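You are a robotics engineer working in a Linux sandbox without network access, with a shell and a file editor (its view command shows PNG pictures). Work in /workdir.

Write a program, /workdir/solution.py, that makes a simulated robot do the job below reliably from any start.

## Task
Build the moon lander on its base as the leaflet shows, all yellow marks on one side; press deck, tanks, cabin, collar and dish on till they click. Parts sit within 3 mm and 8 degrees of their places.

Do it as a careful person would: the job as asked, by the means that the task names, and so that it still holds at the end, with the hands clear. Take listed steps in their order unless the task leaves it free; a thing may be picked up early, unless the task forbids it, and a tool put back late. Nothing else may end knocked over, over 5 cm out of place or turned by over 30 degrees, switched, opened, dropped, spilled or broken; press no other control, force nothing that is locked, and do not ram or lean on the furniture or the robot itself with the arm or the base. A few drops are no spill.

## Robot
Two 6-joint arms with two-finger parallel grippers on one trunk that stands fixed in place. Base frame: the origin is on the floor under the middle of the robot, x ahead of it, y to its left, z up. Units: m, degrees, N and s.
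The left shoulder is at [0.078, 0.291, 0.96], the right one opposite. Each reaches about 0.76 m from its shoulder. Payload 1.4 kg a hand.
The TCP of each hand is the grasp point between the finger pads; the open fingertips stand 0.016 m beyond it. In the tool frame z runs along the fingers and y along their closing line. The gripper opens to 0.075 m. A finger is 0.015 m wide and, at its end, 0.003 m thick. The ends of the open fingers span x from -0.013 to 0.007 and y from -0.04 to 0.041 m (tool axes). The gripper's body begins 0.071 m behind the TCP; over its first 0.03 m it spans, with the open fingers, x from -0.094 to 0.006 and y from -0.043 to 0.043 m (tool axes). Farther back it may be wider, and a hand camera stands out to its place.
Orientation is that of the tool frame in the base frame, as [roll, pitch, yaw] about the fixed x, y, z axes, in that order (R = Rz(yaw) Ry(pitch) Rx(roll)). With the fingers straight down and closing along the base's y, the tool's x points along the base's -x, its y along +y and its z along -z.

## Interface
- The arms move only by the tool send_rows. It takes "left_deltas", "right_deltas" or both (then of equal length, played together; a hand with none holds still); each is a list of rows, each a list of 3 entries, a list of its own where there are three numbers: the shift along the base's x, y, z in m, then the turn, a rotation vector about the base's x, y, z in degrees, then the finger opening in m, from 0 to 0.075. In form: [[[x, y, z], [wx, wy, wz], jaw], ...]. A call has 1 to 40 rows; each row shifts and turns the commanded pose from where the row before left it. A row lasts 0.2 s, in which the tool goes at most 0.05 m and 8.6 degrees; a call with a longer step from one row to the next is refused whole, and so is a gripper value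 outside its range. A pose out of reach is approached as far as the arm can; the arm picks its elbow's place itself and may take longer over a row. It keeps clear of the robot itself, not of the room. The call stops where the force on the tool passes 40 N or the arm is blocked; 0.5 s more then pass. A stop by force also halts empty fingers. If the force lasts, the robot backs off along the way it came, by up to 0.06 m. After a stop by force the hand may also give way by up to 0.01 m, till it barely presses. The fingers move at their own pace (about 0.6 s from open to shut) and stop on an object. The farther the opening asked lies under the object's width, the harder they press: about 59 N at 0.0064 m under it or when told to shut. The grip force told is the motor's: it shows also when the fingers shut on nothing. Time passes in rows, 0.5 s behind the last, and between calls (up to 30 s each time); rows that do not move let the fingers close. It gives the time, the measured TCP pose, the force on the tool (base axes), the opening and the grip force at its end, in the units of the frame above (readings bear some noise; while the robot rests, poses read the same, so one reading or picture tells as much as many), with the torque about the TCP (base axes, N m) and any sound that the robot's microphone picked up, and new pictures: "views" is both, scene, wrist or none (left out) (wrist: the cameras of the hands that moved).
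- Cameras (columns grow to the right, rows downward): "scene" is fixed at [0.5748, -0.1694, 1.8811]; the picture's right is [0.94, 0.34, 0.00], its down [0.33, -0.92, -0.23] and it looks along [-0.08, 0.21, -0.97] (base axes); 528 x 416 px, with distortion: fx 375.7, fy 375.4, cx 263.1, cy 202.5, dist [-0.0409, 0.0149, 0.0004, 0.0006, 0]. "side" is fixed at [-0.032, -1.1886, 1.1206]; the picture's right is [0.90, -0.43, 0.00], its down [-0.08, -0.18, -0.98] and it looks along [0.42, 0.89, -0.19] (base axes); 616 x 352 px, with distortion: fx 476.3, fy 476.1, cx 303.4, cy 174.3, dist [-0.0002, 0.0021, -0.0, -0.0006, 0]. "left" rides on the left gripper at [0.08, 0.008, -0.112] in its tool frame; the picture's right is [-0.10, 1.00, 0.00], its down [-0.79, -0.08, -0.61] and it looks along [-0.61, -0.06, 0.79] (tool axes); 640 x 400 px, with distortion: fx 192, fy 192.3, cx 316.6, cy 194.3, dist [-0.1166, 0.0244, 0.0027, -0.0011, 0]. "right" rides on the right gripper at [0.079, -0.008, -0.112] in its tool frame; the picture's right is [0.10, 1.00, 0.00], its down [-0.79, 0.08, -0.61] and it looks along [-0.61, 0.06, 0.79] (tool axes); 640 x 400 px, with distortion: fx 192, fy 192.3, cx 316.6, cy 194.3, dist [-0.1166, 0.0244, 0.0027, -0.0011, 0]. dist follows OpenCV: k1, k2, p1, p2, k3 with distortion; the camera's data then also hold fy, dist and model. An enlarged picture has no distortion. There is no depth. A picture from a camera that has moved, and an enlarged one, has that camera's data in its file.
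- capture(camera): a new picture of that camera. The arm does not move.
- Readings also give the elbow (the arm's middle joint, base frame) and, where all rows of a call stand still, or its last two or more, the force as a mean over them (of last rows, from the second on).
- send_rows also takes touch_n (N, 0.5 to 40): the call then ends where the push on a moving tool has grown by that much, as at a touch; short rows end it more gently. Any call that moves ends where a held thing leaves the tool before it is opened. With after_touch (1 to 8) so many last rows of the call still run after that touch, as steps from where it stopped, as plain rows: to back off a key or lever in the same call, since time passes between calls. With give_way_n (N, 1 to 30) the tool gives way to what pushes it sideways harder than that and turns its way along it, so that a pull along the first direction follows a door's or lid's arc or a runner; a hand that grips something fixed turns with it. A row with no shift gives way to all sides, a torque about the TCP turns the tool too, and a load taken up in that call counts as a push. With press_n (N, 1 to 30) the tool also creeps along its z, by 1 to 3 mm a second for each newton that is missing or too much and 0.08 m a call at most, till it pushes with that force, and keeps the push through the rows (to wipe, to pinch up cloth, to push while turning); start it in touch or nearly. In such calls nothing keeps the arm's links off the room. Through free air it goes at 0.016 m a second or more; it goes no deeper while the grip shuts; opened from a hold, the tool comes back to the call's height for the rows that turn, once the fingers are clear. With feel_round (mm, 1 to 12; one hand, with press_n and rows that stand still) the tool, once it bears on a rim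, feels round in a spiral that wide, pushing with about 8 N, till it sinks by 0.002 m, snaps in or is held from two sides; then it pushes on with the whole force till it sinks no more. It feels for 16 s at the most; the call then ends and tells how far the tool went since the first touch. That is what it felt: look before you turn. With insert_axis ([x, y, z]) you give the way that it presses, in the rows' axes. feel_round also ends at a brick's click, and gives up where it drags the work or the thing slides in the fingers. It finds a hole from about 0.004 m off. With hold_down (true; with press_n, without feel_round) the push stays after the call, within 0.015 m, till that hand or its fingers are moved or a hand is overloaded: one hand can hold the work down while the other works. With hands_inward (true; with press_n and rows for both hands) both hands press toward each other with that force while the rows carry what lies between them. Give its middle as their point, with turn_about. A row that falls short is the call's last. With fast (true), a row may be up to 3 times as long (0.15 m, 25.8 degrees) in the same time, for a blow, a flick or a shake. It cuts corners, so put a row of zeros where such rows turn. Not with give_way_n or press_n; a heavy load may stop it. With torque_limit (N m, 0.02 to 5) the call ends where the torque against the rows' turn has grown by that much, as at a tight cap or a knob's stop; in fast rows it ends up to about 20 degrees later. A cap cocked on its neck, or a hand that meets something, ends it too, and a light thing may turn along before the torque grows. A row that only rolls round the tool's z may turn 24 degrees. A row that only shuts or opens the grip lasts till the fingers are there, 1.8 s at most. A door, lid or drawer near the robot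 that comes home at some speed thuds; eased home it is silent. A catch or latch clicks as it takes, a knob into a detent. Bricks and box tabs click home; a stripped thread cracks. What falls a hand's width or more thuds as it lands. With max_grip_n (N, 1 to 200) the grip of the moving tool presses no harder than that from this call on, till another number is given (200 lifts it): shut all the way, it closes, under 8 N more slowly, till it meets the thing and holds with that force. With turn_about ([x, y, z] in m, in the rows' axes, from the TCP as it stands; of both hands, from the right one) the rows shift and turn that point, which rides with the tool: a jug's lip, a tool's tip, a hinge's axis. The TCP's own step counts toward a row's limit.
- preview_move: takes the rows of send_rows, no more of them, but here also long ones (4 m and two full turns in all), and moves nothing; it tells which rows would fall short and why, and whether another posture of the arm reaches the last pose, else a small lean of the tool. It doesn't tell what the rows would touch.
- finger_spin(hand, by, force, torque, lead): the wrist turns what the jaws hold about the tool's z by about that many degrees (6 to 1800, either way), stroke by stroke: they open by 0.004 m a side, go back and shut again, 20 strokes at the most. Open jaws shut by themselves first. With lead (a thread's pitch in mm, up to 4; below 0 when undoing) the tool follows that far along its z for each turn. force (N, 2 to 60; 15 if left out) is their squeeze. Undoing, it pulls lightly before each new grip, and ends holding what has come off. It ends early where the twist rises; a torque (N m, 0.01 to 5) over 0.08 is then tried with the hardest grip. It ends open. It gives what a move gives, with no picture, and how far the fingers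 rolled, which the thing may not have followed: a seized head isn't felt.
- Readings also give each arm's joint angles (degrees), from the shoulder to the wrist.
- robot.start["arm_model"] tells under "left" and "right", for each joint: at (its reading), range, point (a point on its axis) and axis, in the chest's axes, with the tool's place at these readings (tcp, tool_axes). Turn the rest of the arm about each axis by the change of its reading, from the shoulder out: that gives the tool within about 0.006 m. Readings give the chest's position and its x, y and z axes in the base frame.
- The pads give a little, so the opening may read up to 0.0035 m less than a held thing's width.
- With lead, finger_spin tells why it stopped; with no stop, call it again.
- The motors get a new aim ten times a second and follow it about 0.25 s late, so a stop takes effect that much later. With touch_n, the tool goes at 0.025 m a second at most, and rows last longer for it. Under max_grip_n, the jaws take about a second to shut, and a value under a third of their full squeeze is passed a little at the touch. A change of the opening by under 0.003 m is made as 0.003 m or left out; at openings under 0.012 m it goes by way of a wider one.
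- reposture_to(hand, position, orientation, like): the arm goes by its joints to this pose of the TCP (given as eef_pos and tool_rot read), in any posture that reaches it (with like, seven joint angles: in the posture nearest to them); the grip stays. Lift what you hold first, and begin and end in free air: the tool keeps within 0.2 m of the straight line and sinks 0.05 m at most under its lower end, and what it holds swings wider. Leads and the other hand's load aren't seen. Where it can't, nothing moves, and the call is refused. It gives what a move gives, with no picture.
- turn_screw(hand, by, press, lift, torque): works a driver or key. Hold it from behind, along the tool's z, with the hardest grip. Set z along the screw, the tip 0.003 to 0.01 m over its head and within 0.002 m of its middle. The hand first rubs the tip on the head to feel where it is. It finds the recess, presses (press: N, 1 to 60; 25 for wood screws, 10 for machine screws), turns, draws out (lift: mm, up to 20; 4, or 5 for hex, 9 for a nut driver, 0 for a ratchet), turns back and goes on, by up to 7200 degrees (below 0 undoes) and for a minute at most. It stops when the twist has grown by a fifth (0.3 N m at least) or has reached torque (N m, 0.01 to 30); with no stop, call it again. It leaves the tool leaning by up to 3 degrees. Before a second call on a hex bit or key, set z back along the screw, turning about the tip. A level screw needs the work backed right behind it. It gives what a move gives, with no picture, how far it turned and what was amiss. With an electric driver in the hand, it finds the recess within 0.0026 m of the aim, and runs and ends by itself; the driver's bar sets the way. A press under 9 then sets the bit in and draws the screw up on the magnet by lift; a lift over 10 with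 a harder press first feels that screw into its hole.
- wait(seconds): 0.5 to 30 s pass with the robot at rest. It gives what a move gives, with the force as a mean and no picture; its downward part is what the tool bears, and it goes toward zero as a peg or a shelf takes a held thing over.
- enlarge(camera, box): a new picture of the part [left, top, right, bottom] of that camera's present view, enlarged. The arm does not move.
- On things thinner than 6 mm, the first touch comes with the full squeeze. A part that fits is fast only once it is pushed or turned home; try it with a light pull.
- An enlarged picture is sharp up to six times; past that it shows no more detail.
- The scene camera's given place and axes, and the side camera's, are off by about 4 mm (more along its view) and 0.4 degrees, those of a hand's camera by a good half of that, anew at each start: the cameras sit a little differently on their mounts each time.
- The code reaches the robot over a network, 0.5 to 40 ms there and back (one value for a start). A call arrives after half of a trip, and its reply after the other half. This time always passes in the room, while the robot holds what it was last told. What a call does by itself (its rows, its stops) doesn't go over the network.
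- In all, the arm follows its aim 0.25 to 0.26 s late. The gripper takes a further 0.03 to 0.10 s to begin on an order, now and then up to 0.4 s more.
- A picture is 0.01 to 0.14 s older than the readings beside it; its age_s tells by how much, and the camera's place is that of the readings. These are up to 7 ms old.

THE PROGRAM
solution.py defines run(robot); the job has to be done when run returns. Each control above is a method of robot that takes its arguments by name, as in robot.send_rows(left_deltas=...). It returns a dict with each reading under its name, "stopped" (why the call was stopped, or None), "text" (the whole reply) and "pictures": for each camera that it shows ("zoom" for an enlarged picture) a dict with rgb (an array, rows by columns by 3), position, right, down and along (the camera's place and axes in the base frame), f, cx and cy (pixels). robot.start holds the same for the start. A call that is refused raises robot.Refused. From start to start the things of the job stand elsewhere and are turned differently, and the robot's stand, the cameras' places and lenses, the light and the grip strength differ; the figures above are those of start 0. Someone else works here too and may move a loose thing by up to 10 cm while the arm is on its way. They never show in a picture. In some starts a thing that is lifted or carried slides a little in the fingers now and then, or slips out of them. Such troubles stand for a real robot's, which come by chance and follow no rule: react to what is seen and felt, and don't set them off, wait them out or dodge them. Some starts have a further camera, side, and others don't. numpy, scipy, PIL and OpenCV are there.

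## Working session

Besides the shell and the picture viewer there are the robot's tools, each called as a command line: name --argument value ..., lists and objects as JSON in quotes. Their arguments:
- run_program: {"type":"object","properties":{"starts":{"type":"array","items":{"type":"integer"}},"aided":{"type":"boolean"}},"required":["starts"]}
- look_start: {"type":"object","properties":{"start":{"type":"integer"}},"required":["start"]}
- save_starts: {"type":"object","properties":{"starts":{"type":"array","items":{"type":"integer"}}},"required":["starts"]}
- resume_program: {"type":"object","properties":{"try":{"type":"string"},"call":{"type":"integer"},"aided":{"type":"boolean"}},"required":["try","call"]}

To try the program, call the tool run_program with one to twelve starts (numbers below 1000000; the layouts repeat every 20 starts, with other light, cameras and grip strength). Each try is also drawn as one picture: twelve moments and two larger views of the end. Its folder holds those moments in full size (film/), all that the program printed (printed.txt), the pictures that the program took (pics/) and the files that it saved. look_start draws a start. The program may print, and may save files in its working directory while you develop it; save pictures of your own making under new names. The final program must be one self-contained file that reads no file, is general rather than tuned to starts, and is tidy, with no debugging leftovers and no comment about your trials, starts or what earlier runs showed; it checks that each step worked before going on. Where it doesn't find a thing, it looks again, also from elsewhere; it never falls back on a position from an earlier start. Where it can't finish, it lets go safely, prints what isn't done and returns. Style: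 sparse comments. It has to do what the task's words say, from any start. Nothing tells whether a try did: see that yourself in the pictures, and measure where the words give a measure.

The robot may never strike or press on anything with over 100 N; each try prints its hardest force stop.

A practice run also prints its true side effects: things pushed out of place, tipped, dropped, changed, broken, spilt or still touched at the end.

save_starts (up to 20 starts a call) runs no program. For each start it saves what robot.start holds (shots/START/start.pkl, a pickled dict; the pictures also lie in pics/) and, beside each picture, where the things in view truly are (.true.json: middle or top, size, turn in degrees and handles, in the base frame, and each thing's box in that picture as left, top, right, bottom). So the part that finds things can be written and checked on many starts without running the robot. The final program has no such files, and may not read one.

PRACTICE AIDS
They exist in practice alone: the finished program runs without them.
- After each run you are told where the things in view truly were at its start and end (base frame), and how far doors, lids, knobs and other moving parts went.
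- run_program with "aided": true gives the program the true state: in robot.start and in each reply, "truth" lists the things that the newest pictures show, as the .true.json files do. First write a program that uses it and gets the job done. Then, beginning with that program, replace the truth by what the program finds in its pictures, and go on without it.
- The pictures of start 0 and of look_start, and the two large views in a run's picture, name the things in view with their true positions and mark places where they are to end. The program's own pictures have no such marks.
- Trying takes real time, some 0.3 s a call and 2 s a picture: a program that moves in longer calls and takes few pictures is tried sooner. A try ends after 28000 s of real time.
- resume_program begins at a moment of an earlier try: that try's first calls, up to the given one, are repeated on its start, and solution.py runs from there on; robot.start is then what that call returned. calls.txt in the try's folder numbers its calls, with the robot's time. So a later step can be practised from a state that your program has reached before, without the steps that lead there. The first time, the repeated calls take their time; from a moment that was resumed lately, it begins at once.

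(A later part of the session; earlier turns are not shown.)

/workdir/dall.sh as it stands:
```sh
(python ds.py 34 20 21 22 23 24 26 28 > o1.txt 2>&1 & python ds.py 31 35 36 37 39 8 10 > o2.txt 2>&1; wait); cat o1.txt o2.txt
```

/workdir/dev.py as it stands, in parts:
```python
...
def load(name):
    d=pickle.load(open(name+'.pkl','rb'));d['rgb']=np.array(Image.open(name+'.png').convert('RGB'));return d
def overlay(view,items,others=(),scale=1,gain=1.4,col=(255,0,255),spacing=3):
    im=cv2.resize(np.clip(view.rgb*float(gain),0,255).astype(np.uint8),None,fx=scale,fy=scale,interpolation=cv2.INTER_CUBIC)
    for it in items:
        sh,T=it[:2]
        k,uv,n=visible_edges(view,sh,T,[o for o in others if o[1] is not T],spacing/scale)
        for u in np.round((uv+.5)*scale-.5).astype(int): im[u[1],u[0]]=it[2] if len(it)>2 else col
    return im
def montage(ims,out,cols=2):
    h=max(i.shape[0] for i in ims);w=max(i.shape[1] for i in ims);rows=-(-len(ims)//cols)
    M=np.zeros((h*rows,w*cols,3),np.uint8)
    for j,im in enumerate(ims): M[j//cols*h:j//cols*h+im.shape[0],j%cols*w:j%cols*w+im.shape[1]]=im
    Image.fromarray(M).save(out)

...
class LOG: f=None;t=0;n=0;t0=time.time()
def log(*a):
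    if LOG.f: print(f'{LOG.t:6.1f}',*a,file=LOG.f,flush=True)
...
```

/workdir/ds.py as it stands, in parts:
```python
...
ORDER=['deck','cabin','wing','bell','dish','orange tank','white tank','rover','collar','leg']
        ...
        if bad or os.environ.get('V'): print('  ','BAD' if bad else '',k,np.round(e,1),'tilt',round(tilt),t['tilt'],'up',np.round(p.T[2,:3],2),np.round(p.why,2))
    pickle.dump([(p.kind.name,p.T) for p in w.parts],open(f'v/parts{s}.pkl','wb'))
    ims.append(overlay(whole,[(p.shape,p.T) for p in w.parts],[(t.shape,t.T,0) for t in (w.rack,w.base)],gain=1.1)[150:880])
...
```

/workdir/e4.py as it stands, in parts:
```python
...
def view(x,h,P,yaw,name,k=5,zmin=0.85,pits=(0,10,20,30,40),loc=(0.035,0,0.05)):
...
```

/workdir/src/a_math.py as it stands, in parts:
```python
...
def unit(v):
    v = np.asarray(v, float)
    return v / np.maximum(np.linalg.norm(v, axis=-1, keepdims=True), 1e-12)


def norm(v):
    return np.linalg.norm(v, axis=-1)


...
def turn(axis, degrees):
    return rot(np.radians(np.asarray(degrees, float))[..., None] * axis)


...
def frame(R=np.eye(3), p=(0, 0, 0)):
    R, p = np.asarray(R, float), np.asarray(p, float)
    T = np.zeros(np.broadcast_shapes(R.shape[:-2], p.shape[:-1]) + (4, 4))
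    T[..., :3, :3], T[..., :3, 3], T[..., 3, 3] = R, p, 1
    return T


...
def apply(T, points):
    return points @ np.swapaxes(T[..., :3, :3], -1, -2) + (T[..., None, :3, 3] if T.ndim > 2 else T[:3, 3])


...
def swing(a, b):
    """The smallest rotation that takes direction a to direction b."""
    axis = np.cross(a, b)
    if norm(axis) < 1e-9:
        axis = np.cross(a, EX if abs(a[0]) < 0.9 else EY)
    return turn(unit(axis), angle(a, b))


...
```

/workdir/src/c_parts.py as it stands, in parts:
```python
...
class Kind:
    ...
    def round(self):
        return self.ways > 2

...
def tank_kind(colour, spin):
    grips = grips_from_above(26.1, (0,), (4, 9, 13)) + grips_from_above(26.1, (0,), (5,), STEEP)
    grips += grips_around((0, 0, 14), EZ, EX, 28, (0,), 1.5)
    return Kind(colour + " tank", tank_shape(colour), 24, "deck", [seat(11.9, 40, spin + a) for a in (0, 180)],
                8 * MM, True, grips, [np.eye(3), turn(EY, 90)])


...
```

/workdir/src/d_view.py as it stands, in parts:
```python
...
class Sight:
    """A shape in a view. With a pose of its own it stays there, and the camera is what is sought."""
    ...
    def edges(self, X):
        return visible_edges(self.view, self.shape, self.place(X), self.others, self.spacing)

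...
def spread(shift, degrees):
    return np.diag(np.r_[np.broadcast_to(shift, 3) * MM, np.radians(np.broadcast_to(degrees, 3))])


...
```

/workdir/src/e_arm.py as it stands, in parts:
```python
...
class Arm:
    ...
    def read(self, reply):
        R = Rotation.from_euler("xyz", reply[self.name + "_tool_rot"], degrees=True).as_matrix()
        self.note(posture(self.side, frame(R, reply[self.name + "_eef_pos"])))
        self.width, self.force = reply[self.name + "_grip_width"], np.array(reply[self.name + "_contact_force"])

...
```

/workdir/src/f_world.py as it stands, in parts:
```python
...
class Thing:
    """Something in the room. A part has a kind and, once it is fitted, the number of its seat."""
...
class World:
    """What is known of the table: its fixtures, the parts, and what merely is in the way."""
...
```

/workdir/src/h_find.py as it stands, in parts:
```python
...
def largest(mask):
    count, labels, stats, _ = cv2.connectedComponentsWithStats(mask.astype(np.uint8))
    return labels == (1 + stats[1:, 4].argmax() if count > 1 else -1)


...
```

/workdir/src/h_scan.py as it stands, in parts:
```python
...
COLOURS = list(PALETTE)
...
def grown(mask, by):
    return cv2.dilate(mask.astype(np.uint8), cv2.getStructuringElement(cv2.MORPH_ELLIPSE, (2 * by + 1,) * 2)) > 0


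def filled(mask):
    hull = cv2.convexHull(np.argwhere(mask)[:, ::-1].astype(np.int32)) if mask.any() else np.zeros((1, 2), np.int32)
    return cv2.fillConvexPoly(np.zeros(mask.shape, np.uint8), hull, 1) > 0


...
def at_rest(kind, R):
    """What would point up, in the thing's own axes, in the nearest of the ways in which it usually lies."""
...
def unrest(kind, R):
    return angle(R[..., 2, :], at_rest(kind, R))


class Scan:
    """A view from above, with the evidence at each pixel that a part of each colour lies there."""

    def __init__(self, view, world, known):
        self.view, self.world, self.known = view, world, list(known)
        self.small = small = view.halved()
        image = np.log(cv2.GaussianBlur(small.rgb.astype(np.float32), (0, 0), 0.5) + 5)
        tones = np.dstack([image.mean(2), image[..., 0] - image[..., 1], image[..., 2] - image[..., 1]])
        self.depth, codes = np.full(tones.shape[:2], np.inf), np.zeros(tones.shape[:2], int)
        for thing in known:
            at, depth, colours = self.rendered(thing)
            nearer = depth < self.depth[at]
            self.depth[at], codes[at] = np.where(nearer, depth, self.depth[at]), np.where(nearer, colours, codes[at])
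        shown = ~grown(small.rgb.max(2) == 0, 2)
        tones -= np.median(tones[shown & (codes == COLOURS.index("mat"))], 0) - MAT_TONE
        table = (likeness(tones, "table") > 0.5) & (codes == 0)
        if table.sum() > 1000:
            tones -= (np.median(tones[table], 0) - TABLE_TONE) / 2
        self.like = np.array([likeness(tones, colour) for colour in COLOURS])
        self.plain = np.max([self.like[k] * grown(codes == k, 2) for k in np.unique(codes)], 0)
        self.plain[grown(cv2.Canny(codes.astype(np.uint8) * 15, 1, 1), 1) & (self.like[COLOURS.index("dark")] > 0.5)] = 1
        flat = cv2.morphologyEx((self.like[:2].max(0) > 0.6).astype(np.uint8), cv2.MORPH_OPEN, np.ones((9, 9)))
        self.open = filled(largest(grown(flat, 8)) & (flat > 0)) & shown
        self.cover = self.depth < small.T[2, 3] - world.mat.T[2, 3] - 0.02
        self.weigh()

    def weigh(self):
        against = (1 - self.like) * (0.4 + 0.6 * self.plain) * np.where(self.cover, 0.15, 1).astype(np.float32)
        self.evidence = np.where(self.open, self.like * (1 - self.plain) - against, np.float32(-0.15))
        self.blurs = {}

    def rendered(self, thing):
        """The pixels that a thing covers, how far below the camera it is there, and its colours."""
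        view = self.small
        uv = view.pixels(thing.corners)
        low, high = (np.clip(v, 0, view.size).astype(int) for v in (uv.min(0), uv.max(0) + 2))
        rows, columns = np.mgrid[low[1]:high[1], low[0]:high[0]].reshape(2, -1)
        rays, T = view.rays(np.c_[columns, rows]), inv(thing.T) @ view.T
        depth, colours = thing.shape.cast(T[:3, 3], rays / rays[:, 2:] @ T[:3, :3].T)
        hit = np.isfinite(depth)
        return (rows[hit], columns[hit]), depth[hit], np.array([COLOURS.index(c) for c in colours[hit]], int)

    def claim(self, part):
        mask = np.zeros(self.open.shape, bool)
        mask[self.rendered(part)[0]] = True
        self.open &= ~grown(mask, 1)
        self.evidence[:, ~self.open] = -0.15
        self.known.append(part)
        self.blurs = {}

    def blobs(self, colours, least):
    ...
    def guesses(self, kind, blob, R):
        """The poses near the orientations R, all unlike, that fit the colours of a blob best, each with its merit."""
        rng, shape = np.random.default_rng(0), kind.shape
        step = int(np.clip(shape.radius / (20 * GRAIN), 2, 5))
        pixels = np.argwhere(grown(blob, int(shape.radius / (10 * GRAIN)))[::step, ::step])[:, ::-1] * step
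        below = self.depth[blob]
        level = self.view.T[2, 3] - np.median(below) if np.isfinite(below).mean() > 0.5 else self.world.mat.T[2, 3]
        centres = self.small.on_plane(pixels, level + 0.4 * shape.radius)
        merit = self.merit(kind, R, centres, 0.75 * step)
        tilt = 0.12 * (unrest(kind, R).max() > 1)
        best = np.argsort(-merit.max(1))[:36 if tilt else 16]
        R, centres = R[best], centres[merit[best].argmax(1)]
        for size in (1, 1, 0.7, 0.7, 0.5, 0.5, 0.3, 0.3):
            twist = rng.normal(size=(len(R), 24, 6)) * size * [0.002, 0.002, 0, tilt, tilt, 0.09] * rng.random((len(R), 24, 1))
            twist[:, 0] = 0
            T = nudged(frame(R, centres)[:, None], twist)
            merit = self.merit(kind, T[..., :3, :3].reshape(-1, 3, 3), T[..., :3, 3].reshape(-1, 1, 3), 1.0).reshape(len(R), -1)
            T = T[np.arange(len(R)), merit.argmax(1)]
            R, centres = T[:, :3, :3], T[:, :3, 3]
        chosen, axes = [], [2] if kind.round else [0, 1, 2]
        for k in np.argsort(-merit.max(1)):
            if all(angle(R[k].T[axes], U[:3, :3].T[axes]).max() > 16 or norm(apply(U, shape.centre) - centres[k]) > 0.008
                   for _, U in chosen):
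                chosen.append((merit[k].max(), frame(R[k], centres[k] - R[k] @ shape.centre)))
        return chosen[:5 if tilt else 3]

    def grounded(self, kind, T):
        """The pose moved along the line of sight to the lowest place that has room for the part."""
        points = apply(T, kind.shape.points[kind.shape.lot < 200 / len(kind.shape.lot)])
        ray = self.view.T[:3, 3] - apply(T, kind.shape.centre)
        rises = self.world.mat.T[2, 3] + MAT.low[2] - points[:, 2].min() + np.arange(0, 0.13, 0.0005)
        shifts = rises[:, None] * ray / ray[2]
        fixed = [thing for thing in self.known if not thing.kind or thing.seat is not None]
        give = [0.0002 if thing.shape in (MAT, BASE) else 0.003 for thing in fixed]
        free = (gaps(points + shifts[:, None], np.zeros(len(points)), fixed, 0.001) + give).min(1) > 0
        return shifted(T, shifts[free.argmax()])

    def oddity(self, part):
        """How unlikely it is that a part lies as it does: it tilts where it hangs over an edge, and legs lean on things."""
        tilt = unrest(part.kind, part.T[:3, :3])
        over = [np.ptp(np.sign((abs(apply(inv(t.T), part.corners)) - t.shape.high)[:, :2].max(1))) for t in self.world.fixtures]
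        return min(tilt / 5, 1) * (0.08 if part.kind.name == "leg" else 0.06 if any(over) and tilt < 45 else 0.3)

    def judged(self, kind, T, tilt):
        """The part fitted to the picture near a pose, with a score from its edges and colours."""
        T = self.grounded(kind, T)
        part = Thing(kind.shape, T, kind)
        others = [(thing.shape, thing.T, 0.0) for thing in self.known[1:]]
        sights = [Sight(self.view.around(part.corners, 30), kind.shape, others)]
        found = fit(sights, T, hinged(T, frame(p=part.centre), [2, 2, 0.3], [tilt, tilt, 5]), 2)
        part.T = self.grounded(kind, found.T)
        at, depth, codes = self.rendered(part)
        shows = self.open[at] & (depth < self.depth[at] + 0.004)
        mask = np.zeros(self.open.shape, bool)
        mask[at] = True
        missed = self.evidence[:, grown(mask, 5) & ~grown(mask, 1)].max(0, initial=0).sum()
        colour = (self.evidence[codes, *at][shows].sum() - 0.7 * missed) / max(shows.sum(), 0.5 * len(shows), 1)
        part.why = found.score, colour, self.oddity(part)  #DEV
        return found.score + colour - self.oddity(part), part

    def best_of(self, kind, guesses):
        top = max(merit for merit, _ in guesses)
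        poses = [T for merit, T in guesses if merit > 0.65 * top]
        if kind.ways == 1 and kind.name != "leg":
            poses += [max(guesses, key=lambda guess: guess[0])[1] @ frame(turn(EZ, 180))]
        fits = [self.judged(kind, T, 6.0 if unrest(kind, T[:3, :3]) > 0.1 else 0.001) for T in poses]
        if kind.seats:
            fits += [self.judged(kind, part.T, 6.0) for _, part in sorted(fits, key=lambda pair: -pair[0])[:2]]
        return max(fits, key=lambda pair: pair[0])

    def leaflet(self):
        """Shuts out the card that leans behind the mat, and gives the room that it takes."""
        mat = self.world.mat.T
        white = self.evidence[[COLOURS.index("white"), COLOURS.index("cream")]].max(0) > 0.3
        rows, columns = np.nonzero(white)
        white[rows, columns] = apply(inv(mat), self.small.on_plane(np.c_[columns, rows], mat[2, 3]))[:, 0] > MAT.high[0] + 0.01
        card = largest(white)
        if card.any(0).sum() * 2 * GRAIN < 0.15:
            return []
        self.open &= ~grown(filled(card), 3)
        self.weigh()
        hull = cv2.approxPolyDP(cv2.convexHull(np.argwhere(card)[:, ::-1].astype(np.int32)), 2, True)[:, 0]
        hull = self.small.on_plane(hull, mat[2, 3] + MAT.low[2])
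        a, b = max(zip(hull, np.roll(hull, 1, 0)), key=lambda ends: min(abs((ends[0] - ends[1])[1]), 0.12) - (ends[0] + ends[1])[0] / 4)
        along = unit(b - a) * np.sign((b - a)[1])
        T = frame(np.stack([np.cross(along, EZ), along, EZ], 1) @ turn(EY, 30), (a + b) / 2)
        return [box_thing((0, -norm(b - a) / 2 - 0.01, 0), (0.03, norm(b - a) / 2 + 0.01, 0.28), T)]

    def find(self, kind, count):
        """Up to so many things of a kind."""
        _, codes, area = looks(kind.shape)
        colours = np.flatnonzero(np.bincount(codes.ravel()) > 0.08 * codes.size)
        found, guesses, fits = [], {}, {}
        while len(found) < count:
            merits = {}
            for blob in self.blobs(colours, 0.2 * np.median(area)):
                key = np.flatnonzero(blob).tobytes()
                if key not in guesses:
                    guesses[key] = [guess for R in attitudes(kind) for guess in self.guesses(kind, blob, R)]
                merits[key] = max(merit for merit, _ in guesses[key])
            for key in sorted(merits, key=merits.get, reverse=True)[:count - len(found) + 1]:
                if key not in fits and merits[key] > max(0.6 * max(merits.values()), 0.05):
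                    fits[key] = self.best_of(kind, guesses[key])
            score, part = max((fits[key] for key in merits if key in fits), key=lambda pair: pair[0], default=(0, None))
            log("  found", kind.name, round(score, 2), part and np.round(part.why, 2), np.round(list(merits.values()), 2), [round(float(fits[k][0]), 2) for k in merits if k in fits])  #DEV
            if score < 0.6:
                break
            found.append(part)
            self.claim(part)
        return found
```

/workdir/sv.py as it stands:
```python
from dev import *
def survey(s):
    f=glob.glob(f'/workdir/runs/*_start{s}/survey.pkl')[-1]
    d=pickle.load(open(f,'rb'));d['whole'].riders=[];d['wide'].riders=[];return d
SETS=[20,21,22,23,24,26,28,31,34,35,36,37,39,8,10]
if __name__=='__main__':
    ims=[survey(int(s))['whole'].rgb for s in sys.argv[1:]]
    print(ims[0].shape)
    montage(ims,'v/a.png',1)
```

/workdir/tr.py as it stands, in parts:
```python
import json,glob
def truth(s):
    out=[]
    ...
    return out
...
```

```bash
cd /workdir; python - <<'E'
p='src/h_scan.py';s=open(p).read()
s=s.replace('''            self.claim(part)
        return found''','''            self.claim(part)
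            fits = {key: pair for key, pair in fits.items() if norm(pair[1].centre - part.centre) > 2 * kind.shape.radius}
        return found''')
s=s.replace('''        return max(fits, key=lambda pair: pair[0])
''','''        for sc, q in fits: log("      ", round(sc, 2), np.round(q.why, 2), np.round(q.T[2, :3], 2), np.round(q.centre, 3))  #DEV
        return max(fits, key=lambda pair: pair[0])
''')
open(p,'w').write(s)
E
cat > d2.py <<'E'
from ds import *
s=int(sys.argv[1]);n=sys.argv[2]
d=survey(s);whole,mat=d['whole'],d['mat'];w=World(Thing(MAT,mat),Thing(BASE,mat@frame(p=[.03,0,0])),Thing(RACK,mat@frame(p=[.115,-.27,0])))
whole.T=fit([Sight(whole,MAT,[],mat)],whole.T,spread(6,.4)).T
S=Scan(whole,w,w.fixtures);S.leaflet();P=pickle.load(open(f'v/parts{s}.pkl','rb'))
for m,T in P:
    if ORDER.index(m)<ORDER.index(n): S.claim(Thing(KINDS[m].shape,T,KINDS[m]))
ev=np.clip(S.evidence[sorted({COLOURS.index(c) for c in KINDS[n].shape.colours[:int(os.environ.get('C',9))]})].max(0)*127+127,0,255).astype(np.uint8)
dev.LOG.f=sys.stdout;F=S.find(KINDS[n],len(KINDS[n].seats))
montage([overlay(whole,[(p.shape,p.T) for p in F],gain=1.1)[150:],cv2.resize(np.dstack([ev]*3),None,fx=2,fy=2)[150:]],'v/a.png',1)
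E
python d2.py 8 'white tank';python d2.py 36 rover; python d2.py 26 'white tank'
```

```text
   0.0        1.76 [0.81 0.95 0.  ] [-0.  0.  1.] [0.294 0.212 0.762]
   0.0        1.17 [0.41 0.77 0.  ] [-1.  0. -0.] [0.295 0.212 0.761]
   0.0        0.82 [0.3  0.52 0.  ] [-1. -0.  0.] [0.293 0.215 0.761]
   0.0        0.62 [0.36 0.26 0.  ] [-1. -0.  0.] [0.289 0.216 0.761]
   0.0        0.98 [0.42 0.86 0.3 ] [-0.72  0.63 -0.28] [0.295 0.212 0.762]
   0.0        1.1 [0.5  0.89 0.3 ] [ 0.36 -0.11 -0.93] [0.294 0.213 0.763]
   0.0        0.94 [0.53 0.71 0.3 ] [0.74 0.11 0.67] [0.297 0.212 0.765]
   0.0        0.95 [0.4  0.85 0.3 ] [-0.78  0.43 -0.47] [0.295 0.212 0.763]
   0.0        0.68 [0.3  0.68 0.3 ] [-0.46 -0.88 -0.13] [0.294 0.211 0.762]
   0.0        1.69 [0.82 0.98 0.1 ] [-0.02  0.02  1.  ] [0.294 0.212 0.762]
   0.0        1.05 [0.4  0.76 0.11] [-1.    0.01 -0.03] [0.295 0.212 0.761]
   0.0        1.45 [0.65 0.8  0.  ] [-0.  0.  1.] [0.35  0.446 0.753]
   0.0        0.74 [0.3  0.44 0.  ] [-1. -0.  0.] [0.349 0.449 0.752]
   0.0        0.62 [0.27 0.35 0.  ] [-1.  0. -0.] [0.342 0.449 0.752]
   0.0        0.76 [0.34 0.42 0.  ] [-1. -0.  0.] [0.348 0.45  0.752]
   0.0        1.5 [0.9  0.91 0.3 ] [-0.33  0.39  0.86] [0.35  0.445 0.757]
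   0.0        0.52 [0.36 0.46 0.3 ] [0.81 0.36 0.47] [0.352 0.446 0.756]
   0.0        0.69 [0.38 0.61 0.3 ] [-0.29  0.64 -0.71] [0.353 0.442 0.754]
   0.0        1.48 [0.89 0.89 0.3 ] [-0.23  0.37  0.9 ] [0.35  0.445 0.756]
   0.0        1.07 [0.45 0.91 0.3 ] [ 0.35 -0.33 -0.88] [0.349 0.446 0.754]
   0.0        1.52 [0.91 0.9  0.3 ] [-0.33  0.35  0.88] [0.35  0.445 0.756]
   0.0        1.52 [0.92 0.9  0.3 ] [-0.26  0.38  0.89] [0.35  0.445 0.756]
   0.0        0.31 [ 0.37 -0.06  0.  ] [-1. -0. -0.] [ 0.538 -0.222  0.812]
   0.0        0.26 [ 0.28 -0.02  0.  ] [-1. -0.  0.] [ 0.537 -0.219  0.812]
   0.0        0.27 [ 0.28 -0.01  0.  ] [-1. -0. -0.] [ 0.53  -0.223  0.812]
   0.0        -0.11 [0.18 0.   0.29] [-0.27 -0.96 -0.08] [ 0.515 -0.229  0.761]
   0.0        0.3 [ 0.35 -0.05  0.01] [-1.   -0.06 -0.01] [ 0.538 -0.221  0.812]
   0.0        0.11 [0.23 0.18 0.3 ] [ 0.22 -0.52 -0.83] [ 0.532 -0.218  0.814]
   0.0        0.19 [0.18 0.06 0.06] [ 0.13 -0.9  -0.41] [ 0.534 -0.208  0.813]
   0.0        0.51 [0.34 0.23 0.06] [ 0.91 -0.37  0.17] [ 0.532 -0.217  0.814]
   0.0        0.51 [0.34 0.22 0.06] [ 0.91 -0.38  0.16] [ 0.533 -0.217  0.814]
   0.0        0.26 [ 0.38 -0.1   0.02] [-1.   -0.01  0.03] [ 0.538 -0.223  0.812]
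   0.0   found white tank 1.76 [0.81 0.95 0.  ] [-0.13 -0.14 -0.25  0.46  0.57  0.22  0.24  0.87  0.22  0.92] [0.51, 1.52, 1.76]
   0.0   found white tank 1.52 [0.92 0.9  0.3 ] [-0.13 -0.14 -0.25  0.46  0.57  0.22  0.24  0.87  0.22] [0.51, 1.52]
   0.0        0.38 [0.28 0.4  0.3 ] [-0.36 -0.93 -0.03] [0.373 0.415 0.752]
   0.0        0.33 [0.19 0.44 0.3 ] [ 0.33 -0.94  0.05] [0.373 0.416 0.752]
   0.0        0.41 [0.17 0.54 0.3 ] [-0.07  0.98 -0.19] [0.372 0.425 0.748]
   0.0        0.33 [0.24 0.39 0.3 ] [ 0.25  0.97 -0.07] [0.374 0.418 0.751]
   0.0        0.35 [0.12 0.53 0.3 ] [-0.38  0.74 -0.56] [0.37  0.42  0.754]
   0.0        0.41 [0.18 0.54 0.3 ] [-0.06  0.98 -0.17] [0.372 0.425 0.748]
   0.0        0.36 [0.28 0.38 0.3 ] [-0.37 -0.93 -0.05] [0.374 0.415 0.752]
   0.0        0.2 [0.11 0.39 0.3 ] [ 0.68 -0.07 -0.73] [ 0.369 -0.098  0.755]
   0.0        0.35 [0.13 0.52 0.3 ] [ 0.03  0.02 -1.  ] [ 0.369 -0.094  0.746]
   0.0        0.13 [0.11 0.32 0.3 ] [ 0.67 -0.23 -0.71] [ 0.37  -0.122  0.755]
   0.0        0.06 [0.12 0.25 0.3 ] [-0.3  -0.17 -0.94] [ 0.371 -0.115  0.751]
   0.0        0.18 [0.09 0.39 0.3 ] [-0.66 -0.09 -0.75] [ 0.37  -0.117  0.755]
   0.0        0.35 [0.13 0.52 0.3 ] [ 0.02  0.01 -1.  ] [ 0.37  -0.095  0.746]
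   0.0        0.2 [0.11 0.39 0.3 ] [ 0.69 -0.08 -0.72] [ 0.369 -0.098  0.755]
   0.0   found rover 0.41 [0.18 0.54 0.3 ] [-0.1   0.09  0.42  0.42  0.43  0.56  0.32  0.77  0.56] [0.41, 0.35]
   0.0        1.22 [0.43 0.79 0.  ] [ 0. -0.  1.] [0.323 0.    0.744]
   0.0        1.03 [0.27 0.76 0.  ] [-1.  0. -0.] [0.325 0.002 0.743]
   0.0        1.01 [0.3  0.71 0.  ] [-1.  0. -0.] [0.325 0.001 0.743]
   0.0        1.12 [0.34 0.78 0.  ] [-1. -0.  0.] [ 0.327 -0.     0.743]
   0.0        0.94 [0.59 0.64 0.3 ] [-0.31 -0.02  0.95] [0.322 0.    0.746]
   0.0        1.15 [0.48 0.97 0.3 ] [ 0.22 -0.22  0.95] [0.324 0.    0.746]
   0.0        0.89 [0.47 0.72 0.3 ] [0.13 0.2  0.97] [0.324 0.001 0.746]
   0.0        1.07 [0.46 0.91 0.3 ] [-0.39  0.49 -0.78] [ 0.327 -0.     0.745]
   0.0        0.89 [0.33 0.86 0.3 ] [ 0.19 -0.18 -0.97] [ 0.33  -0.     0.744]
   0.0        1.11 [0.48 0.93 0.3 ] [ 0.12 -0.14  0.98] [ 0.323 -0.     0.746]
   0.0        1.24 [0.57 0.97 0.3 ] [ 0.33 -0.18  0.93] [0.324 0.    0.747]
   0.0        1.02 [0.43 0.59 0.  ] [0. 0. 1.] [0.35  0.245 0.753]
   0.0        0.82 [0.32 0.49 0.  ] [-1.  0. -0.] [0.355 0.242 0.752]
   0.0        0.97 [0.43 0.54 0.  ] [-1.  0.  0.] [0.355 0.244 0.752]
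   0.0        0.68 [0.23 0.44 0.  ] [-1. -0.  0.] [0.351 0.246 0.752]
   0.0        0.92 [0.46 0.76 0.3 ] [ 0.45 -0.05 -0.89] [0.353 0.245 0.754]
   0.0        1.62 [0.84 0.84 0.06] [-0.33  0.07  0.94] [0.354 0.244 0.756]
   0.0        1.55 [0.79 0.83 0.06] [-0.33  0.01  0.94] [0.354 0.244 0.756]
   0.0        1.58 [0.81 0.82 0.06] [-0.27  0.06  0.96] [0.354 0.244 0.755]
   0.0        0.67 [0.32 0.41 0.06] [-0.14 -0.97  0.22] [0.352 0.241 0.754]
   0.0        1.61 [0.84 0.84 0.06] [-0.32  0.06  0.94] [0.354 0.244 0.756]
   0.0        1.6 [0.83 0.83 0.06] [-0.32  0.06  0.94] [0.354 0.244 0.756]
   0.0   found white tank 1.62 [0.84 0.84 0.06] [ 0.45  0.06  0.22 -0.25  0.38 -0.12  0.21 -0.24  0.78  0.79] [1.62, 1.24]
   0.0   found white tank 1.24 [0.57 0.97 0.3 ] [ 0.45  0.06  0.22 -0.25  0.38 -0.12  0.21 -0.24  0.79] [1.24]
```

View /workdir/v/a.png

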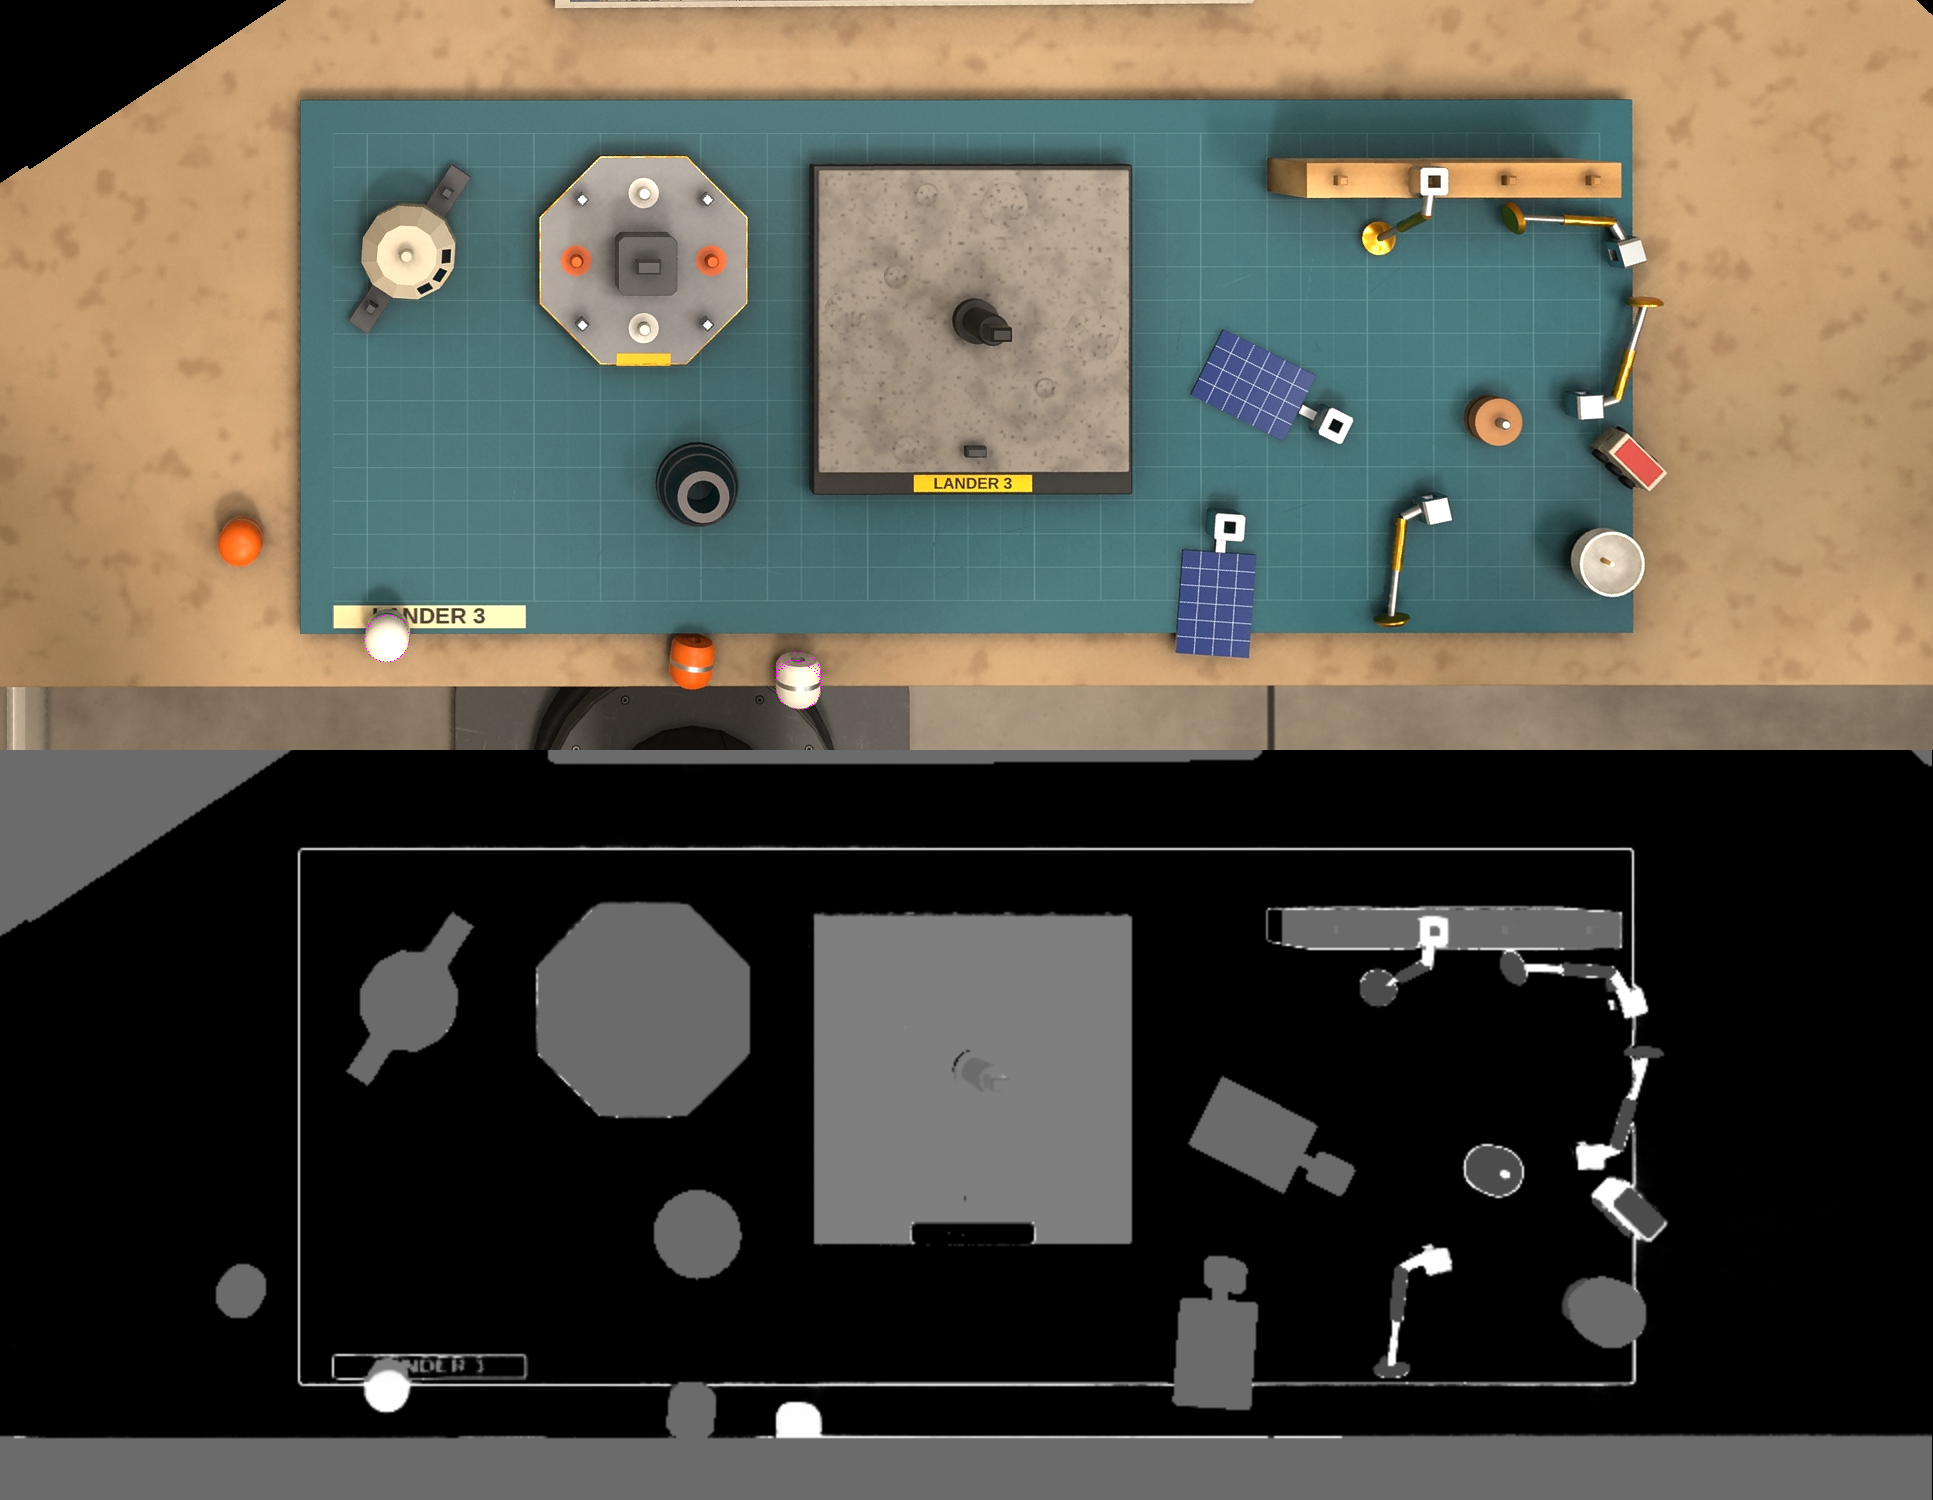

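```bash
cd /workdir; python - <<'E'
p='src/h_scan.py';s=open(p).read()
a=s.index("        self.plain[grown(cv2.Canny");b=s.index("    def rendered(")
s=s[:a]+'''        flat = cv2.morphologyEx((self.like[:2].max(0) > 0.6).astype(np.uint8), cv2.MORPH_OPEN, np.ones((9, 9)))
        self.top, self.open = filled(largest(grown(flat, 8)) & (flat > 0)), shown
        border = grown(cv2.Canny((codes + 20 * self.top).astype(np.uint8) * 6, 1, 1), 2)
        self.plain[border] = cv2.morphologyEx(self.plain, cv2.MORPH_CLOSE, np.ones((3, 3)))[border]
        cover = self.depth < small.T[2, 3] - world.mat.T[2, 3] - 0.02
        against = (1 - self.like) * (0.4 + 0.6 * self.plain) * np.where(cover, 0.15, 1).astype(np.float32)
        self.evidence = np.where(self.top, self.like * (1 - self.plain) - against, 0.8 * self.like - 0.5)
        self.shut(~shown)

    def shut(self, mask):
        self.open &= ~mask
        self.evidence[:, mask], self.blurs = -0.15, {}

'''+s[b:]
s=s.replace('''        self.open &= ~grown(mask, 1)
        self.evidence[:, ~self.open] = -0.15
        self.known.append(part)
        self.blurs = {}
''','''        self.shut(grown(mask, 1))
        self.known.append(part)
''').replace('''        self.open &= ~grown(filled(card), 3)
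        self.weigh()
''','''        self.shut(grown(filled(card), 3))
''')
s=s.replace("missed = self.evidence[:, grown(mask, 5) & ~grown(mask, 1)]","missed = self.evidence[:, grown(mask, 5) & ~grown(mask, 1) & self.top]")
s=s.replace("[:36 if tilt else 16]","[:45]").replace("return chosen[:5 if tilt else 3]","return chosen[:8 if kind.round and not tilt else 5]").replace("max() > 16 or","max() > 16 + 12 * kind.round or")
s=s.replace("[tilt, tilt, 5]), 2)","[tilt, tilt, 8]), 2)")
s=s.replace('''        if kind.seats:
            fits += [self.judged(kind, part.T, 6.0) for _, part in sorted(fits, key=lambda pair: -pair[0])[:2]]
''','''        for _, part in sorted(fits, key=lambda pair: -pair[0])[:2 * bool(kind.seats)]:
            fits += [self.judged(kind, part.T, 6.0), self.judged(kind, levelled(part), 0.001)]
''')
s=s.replace('''class Scan:''','''def levelled(part):
    R = swing(part.T[:3, :3] @ at_rest(part.kind, part.T[:3, :3]), EZ) @ part.T[:3, :3]
    return frame(R, part.centre - R @ part.shape.centre)


class Scan:''')
a=s.index("    def oddity(");b=s.index("    def judged(")
s=s[:a]+'''    def oddity(self, part):
        """How unlikely it is that a part lies as it does: legs lean on things, and others tip down over edges."""
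        tilt = unrest(part.kind, part.T[:3, :3])
        if tilt < 0.1 or part.kind.name == "leg":
            return min(tilt / 60, 0.08)
        level = self.grounded(part.kind, levelled(part))
        raised = (part.centre - apply(level, part.shape.centre))[2]
        return min(tilt / 15, 0.06 if tilt < 45 and raised < 0.0005 else 0.35) + np.clip(60 * raised, 0, 0.1)

'''+s[b:]
s=s.replace('''        part.why = found.score, colour, self.oddity(part)  #DEV
        return found.score + colour - self.oddity(part), part''','''        odd = self.oddity(part)
        part.why = found.score, colour, odd  #DEV
        return found.score + colour - odd, part''')
s=s.replace('        for sc, q in fits: log(','        for sc, q in fits * bool(os.environ.get("W")): log(')
open(p,'w').write(s)
p='src/c_parts.py';s=open(p).read()
s=s.replace("[np.eye(3), turn(EY, 90)]","[np.eye(3), turn(EY, 93)]")
open(p,'w').write(s)
E
sh dall.sh
```

```text
34 n 16 times [4.  2.5 1.7 2.1 0.9 1.7 1.7 2.7 1.7 0.7 2.4]
   BAD leg [ 0.1 -0.3  0.6] tilt 76 81 up [ 0.29 -0.93  0.23] [0.6  0.67 0.08]
20 n 16 times [2.5 1.5 1.5 3.1 1.5 2.2 2.9 3.3 2.6 0.9 4.3]
21 n 16 times [1.9 1.5 1.  3.8 0.8 2.1 2.  2.2 1.9 1.  3.9]
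22 n 16 times [2.3 1.7 1.4 3.5 1.5 2.1 2.1 3.4 3.8 2.  5.7]
   BAD white tank [ -0.1 170.6   0. ] tilt 0 0 up [-0.  0.  1.] [0.76 0.89 0.  ]
23 n 16 times [4.3 2.5 1.3 3.8 1.4 2.1 1.9 3.2 3.2 1.1 5. ]
24 n 16 times [2.5 1.5 1.1 2.4 0.9 2.4 1.8 2.3 1.7 0.7 3.3]
   BAD cabin [ 0.1  0.1 -0.5] tilt 10 10 up [ 0.1  -0.14  0.98] [0.61 0.85 0.06]
26 n 16 times [2.6 1.4 1.  2.3 0.7 1.6 1.8 1.9 1.6 0.7 2.5]
28 n 16 times [1.9 1.3 1.4 2.6 1.  1.9 1.8 2.2 2.1 0.7 4.1]
31 n 16 times [4.3 2.5 1.6 3.2 1.  1.8 1.8 3.  2.4 0.9 3.4]
   BAD collar [-0.2  2.6  3.6] tilt 0 30 up [-0.  0.  1.] [0.5  0.62 0.  ]
35 n 16 times [2.1 1.6 1.3 2.7 0.8 2.  1.9 2.3 1.5 0.6 2.6]
   BAD orange tank [  5.6 -10.9   8.8] tilt 93 90 up [-1.    0.   -0.05] [0.69 0.57 0.  ]
36 n 16 times [2.1 1.5 1.5 3.3 1.8 1.9 1.7 2.7 2.7 0.9 3.2]
   BAD cabin [ 1.6 -0.3 -0.7] tilt 12 12 up [-0.17 -0.13  0.98] [0.55 0.88 0.06]
37 n 16 times [2.2 1.6 1.1 2.3 0.7 1.7 2.2 2.7 1.1 0.9 3.8]
39 n 16 times [1.9 1.6 0.9 3.9 1.  2.8 2.8 4.3 1.8 0.8 3.4]
8 n 16 times [2.2 1.4 1.  2.3 0.7 1.7 1.5 2.5 1.7 0.8 3. ]
10 n 16 times [2.3 1.8 1.8 2.6 1.  2.1 1.6 2.8 2.  0.8 3.2]
   BAD leg [-0.3  0.6  4. ] tilt 92 100 up [ 0.    1.   -0.03] [0.58 0.84 0.  ]
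```

```bash
cd /workdir; python - <<'E'
p='src/h_scan.py';s=open(p).read()
s=s.replace('''        ray = self.view.T[:3, 3] - apply(T, kind.shape.centre)
''','''        points -= 0.002 * unit((points - points.mean(0)) * [1, 1, 0])
        ray = self.view.T[:3, 3] - apply(T, kind.shape.centre)
''')
open(p,'w').write(s)
E
W=1 python d2.py 31 collar; python d2.py 22 'white tank'
```

```text
   0.0        1.11 [0.5  0.61 0.  ] [0. 0. 1.] [ 0.49  -0.306  0.75 ]
   0.0        0.69 [0.49 0.65 0.45] [-0.06 -0.14  0.99] [ 0.49  -0.305  0.752]
   0.0        0.61 [0.35 0.61 0.35] [ 0.16  0.26 -0.95] [ 0.489 -0.307  0.746]
   0.0        0.16 [0.23 0.38 0.45] [ 0.37 -0.77  0.52] [ 0.49  -0.304  0.753]
   0.0        0.37 [0.21 0.52 0.35] [-0.09  0.86 -0.49] [ 0.49  -0.309  0.749]
   0.0        0.69 [0.52 0.52 0.35] [-0.15 -0.14 -0.98] [ 0.49  -0.306  0.741]
   0.0        1.06 [0.5  0.62 0.06] [-0.02  0.03  1.  ] [ 0.49  -0.306  0.75 ]
   0.0        1.11 [0.5  0.61 0.  ] [0. 0. 1.] [ 0.49  -0.306  0.75 ]
   0.0        0.65 [0.45 0.64 0.45] [-0.01 -0.21  0.98] [ 0.491 -0.304  0.752]
   0.0        1.12 [0.5  0.62 0.  ] [-0.  0.  1.] [ 0.49  -0.306  0.75 ]
   0.0   found collar 1.12 [0.5  0.62 0.  ] [-0.1  -0.1   0.22  0.05  0.63 -0.17 -0.35 -0.17 -0.35  0.14] [1.12]
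   0.0   found white tank 1.65 [0.76 0.89 0.  ] [-0.22  0.5   0.31 -0.12 -0.21  0.13 -0.17  0.25  0.83  0.8   0.9   0.1   0.91 -0.2 ] [1.65, 0.67, 0.7]
   0.0   found white tank 0.7 [0.17 0.54 0.  ] [-0.22  0.5   0.31 -0.12 -0.21  0.13 -0.17  0.25  0.8   0.9   0.1   0.91 -0.2 ] [0.67, 0.7]
```

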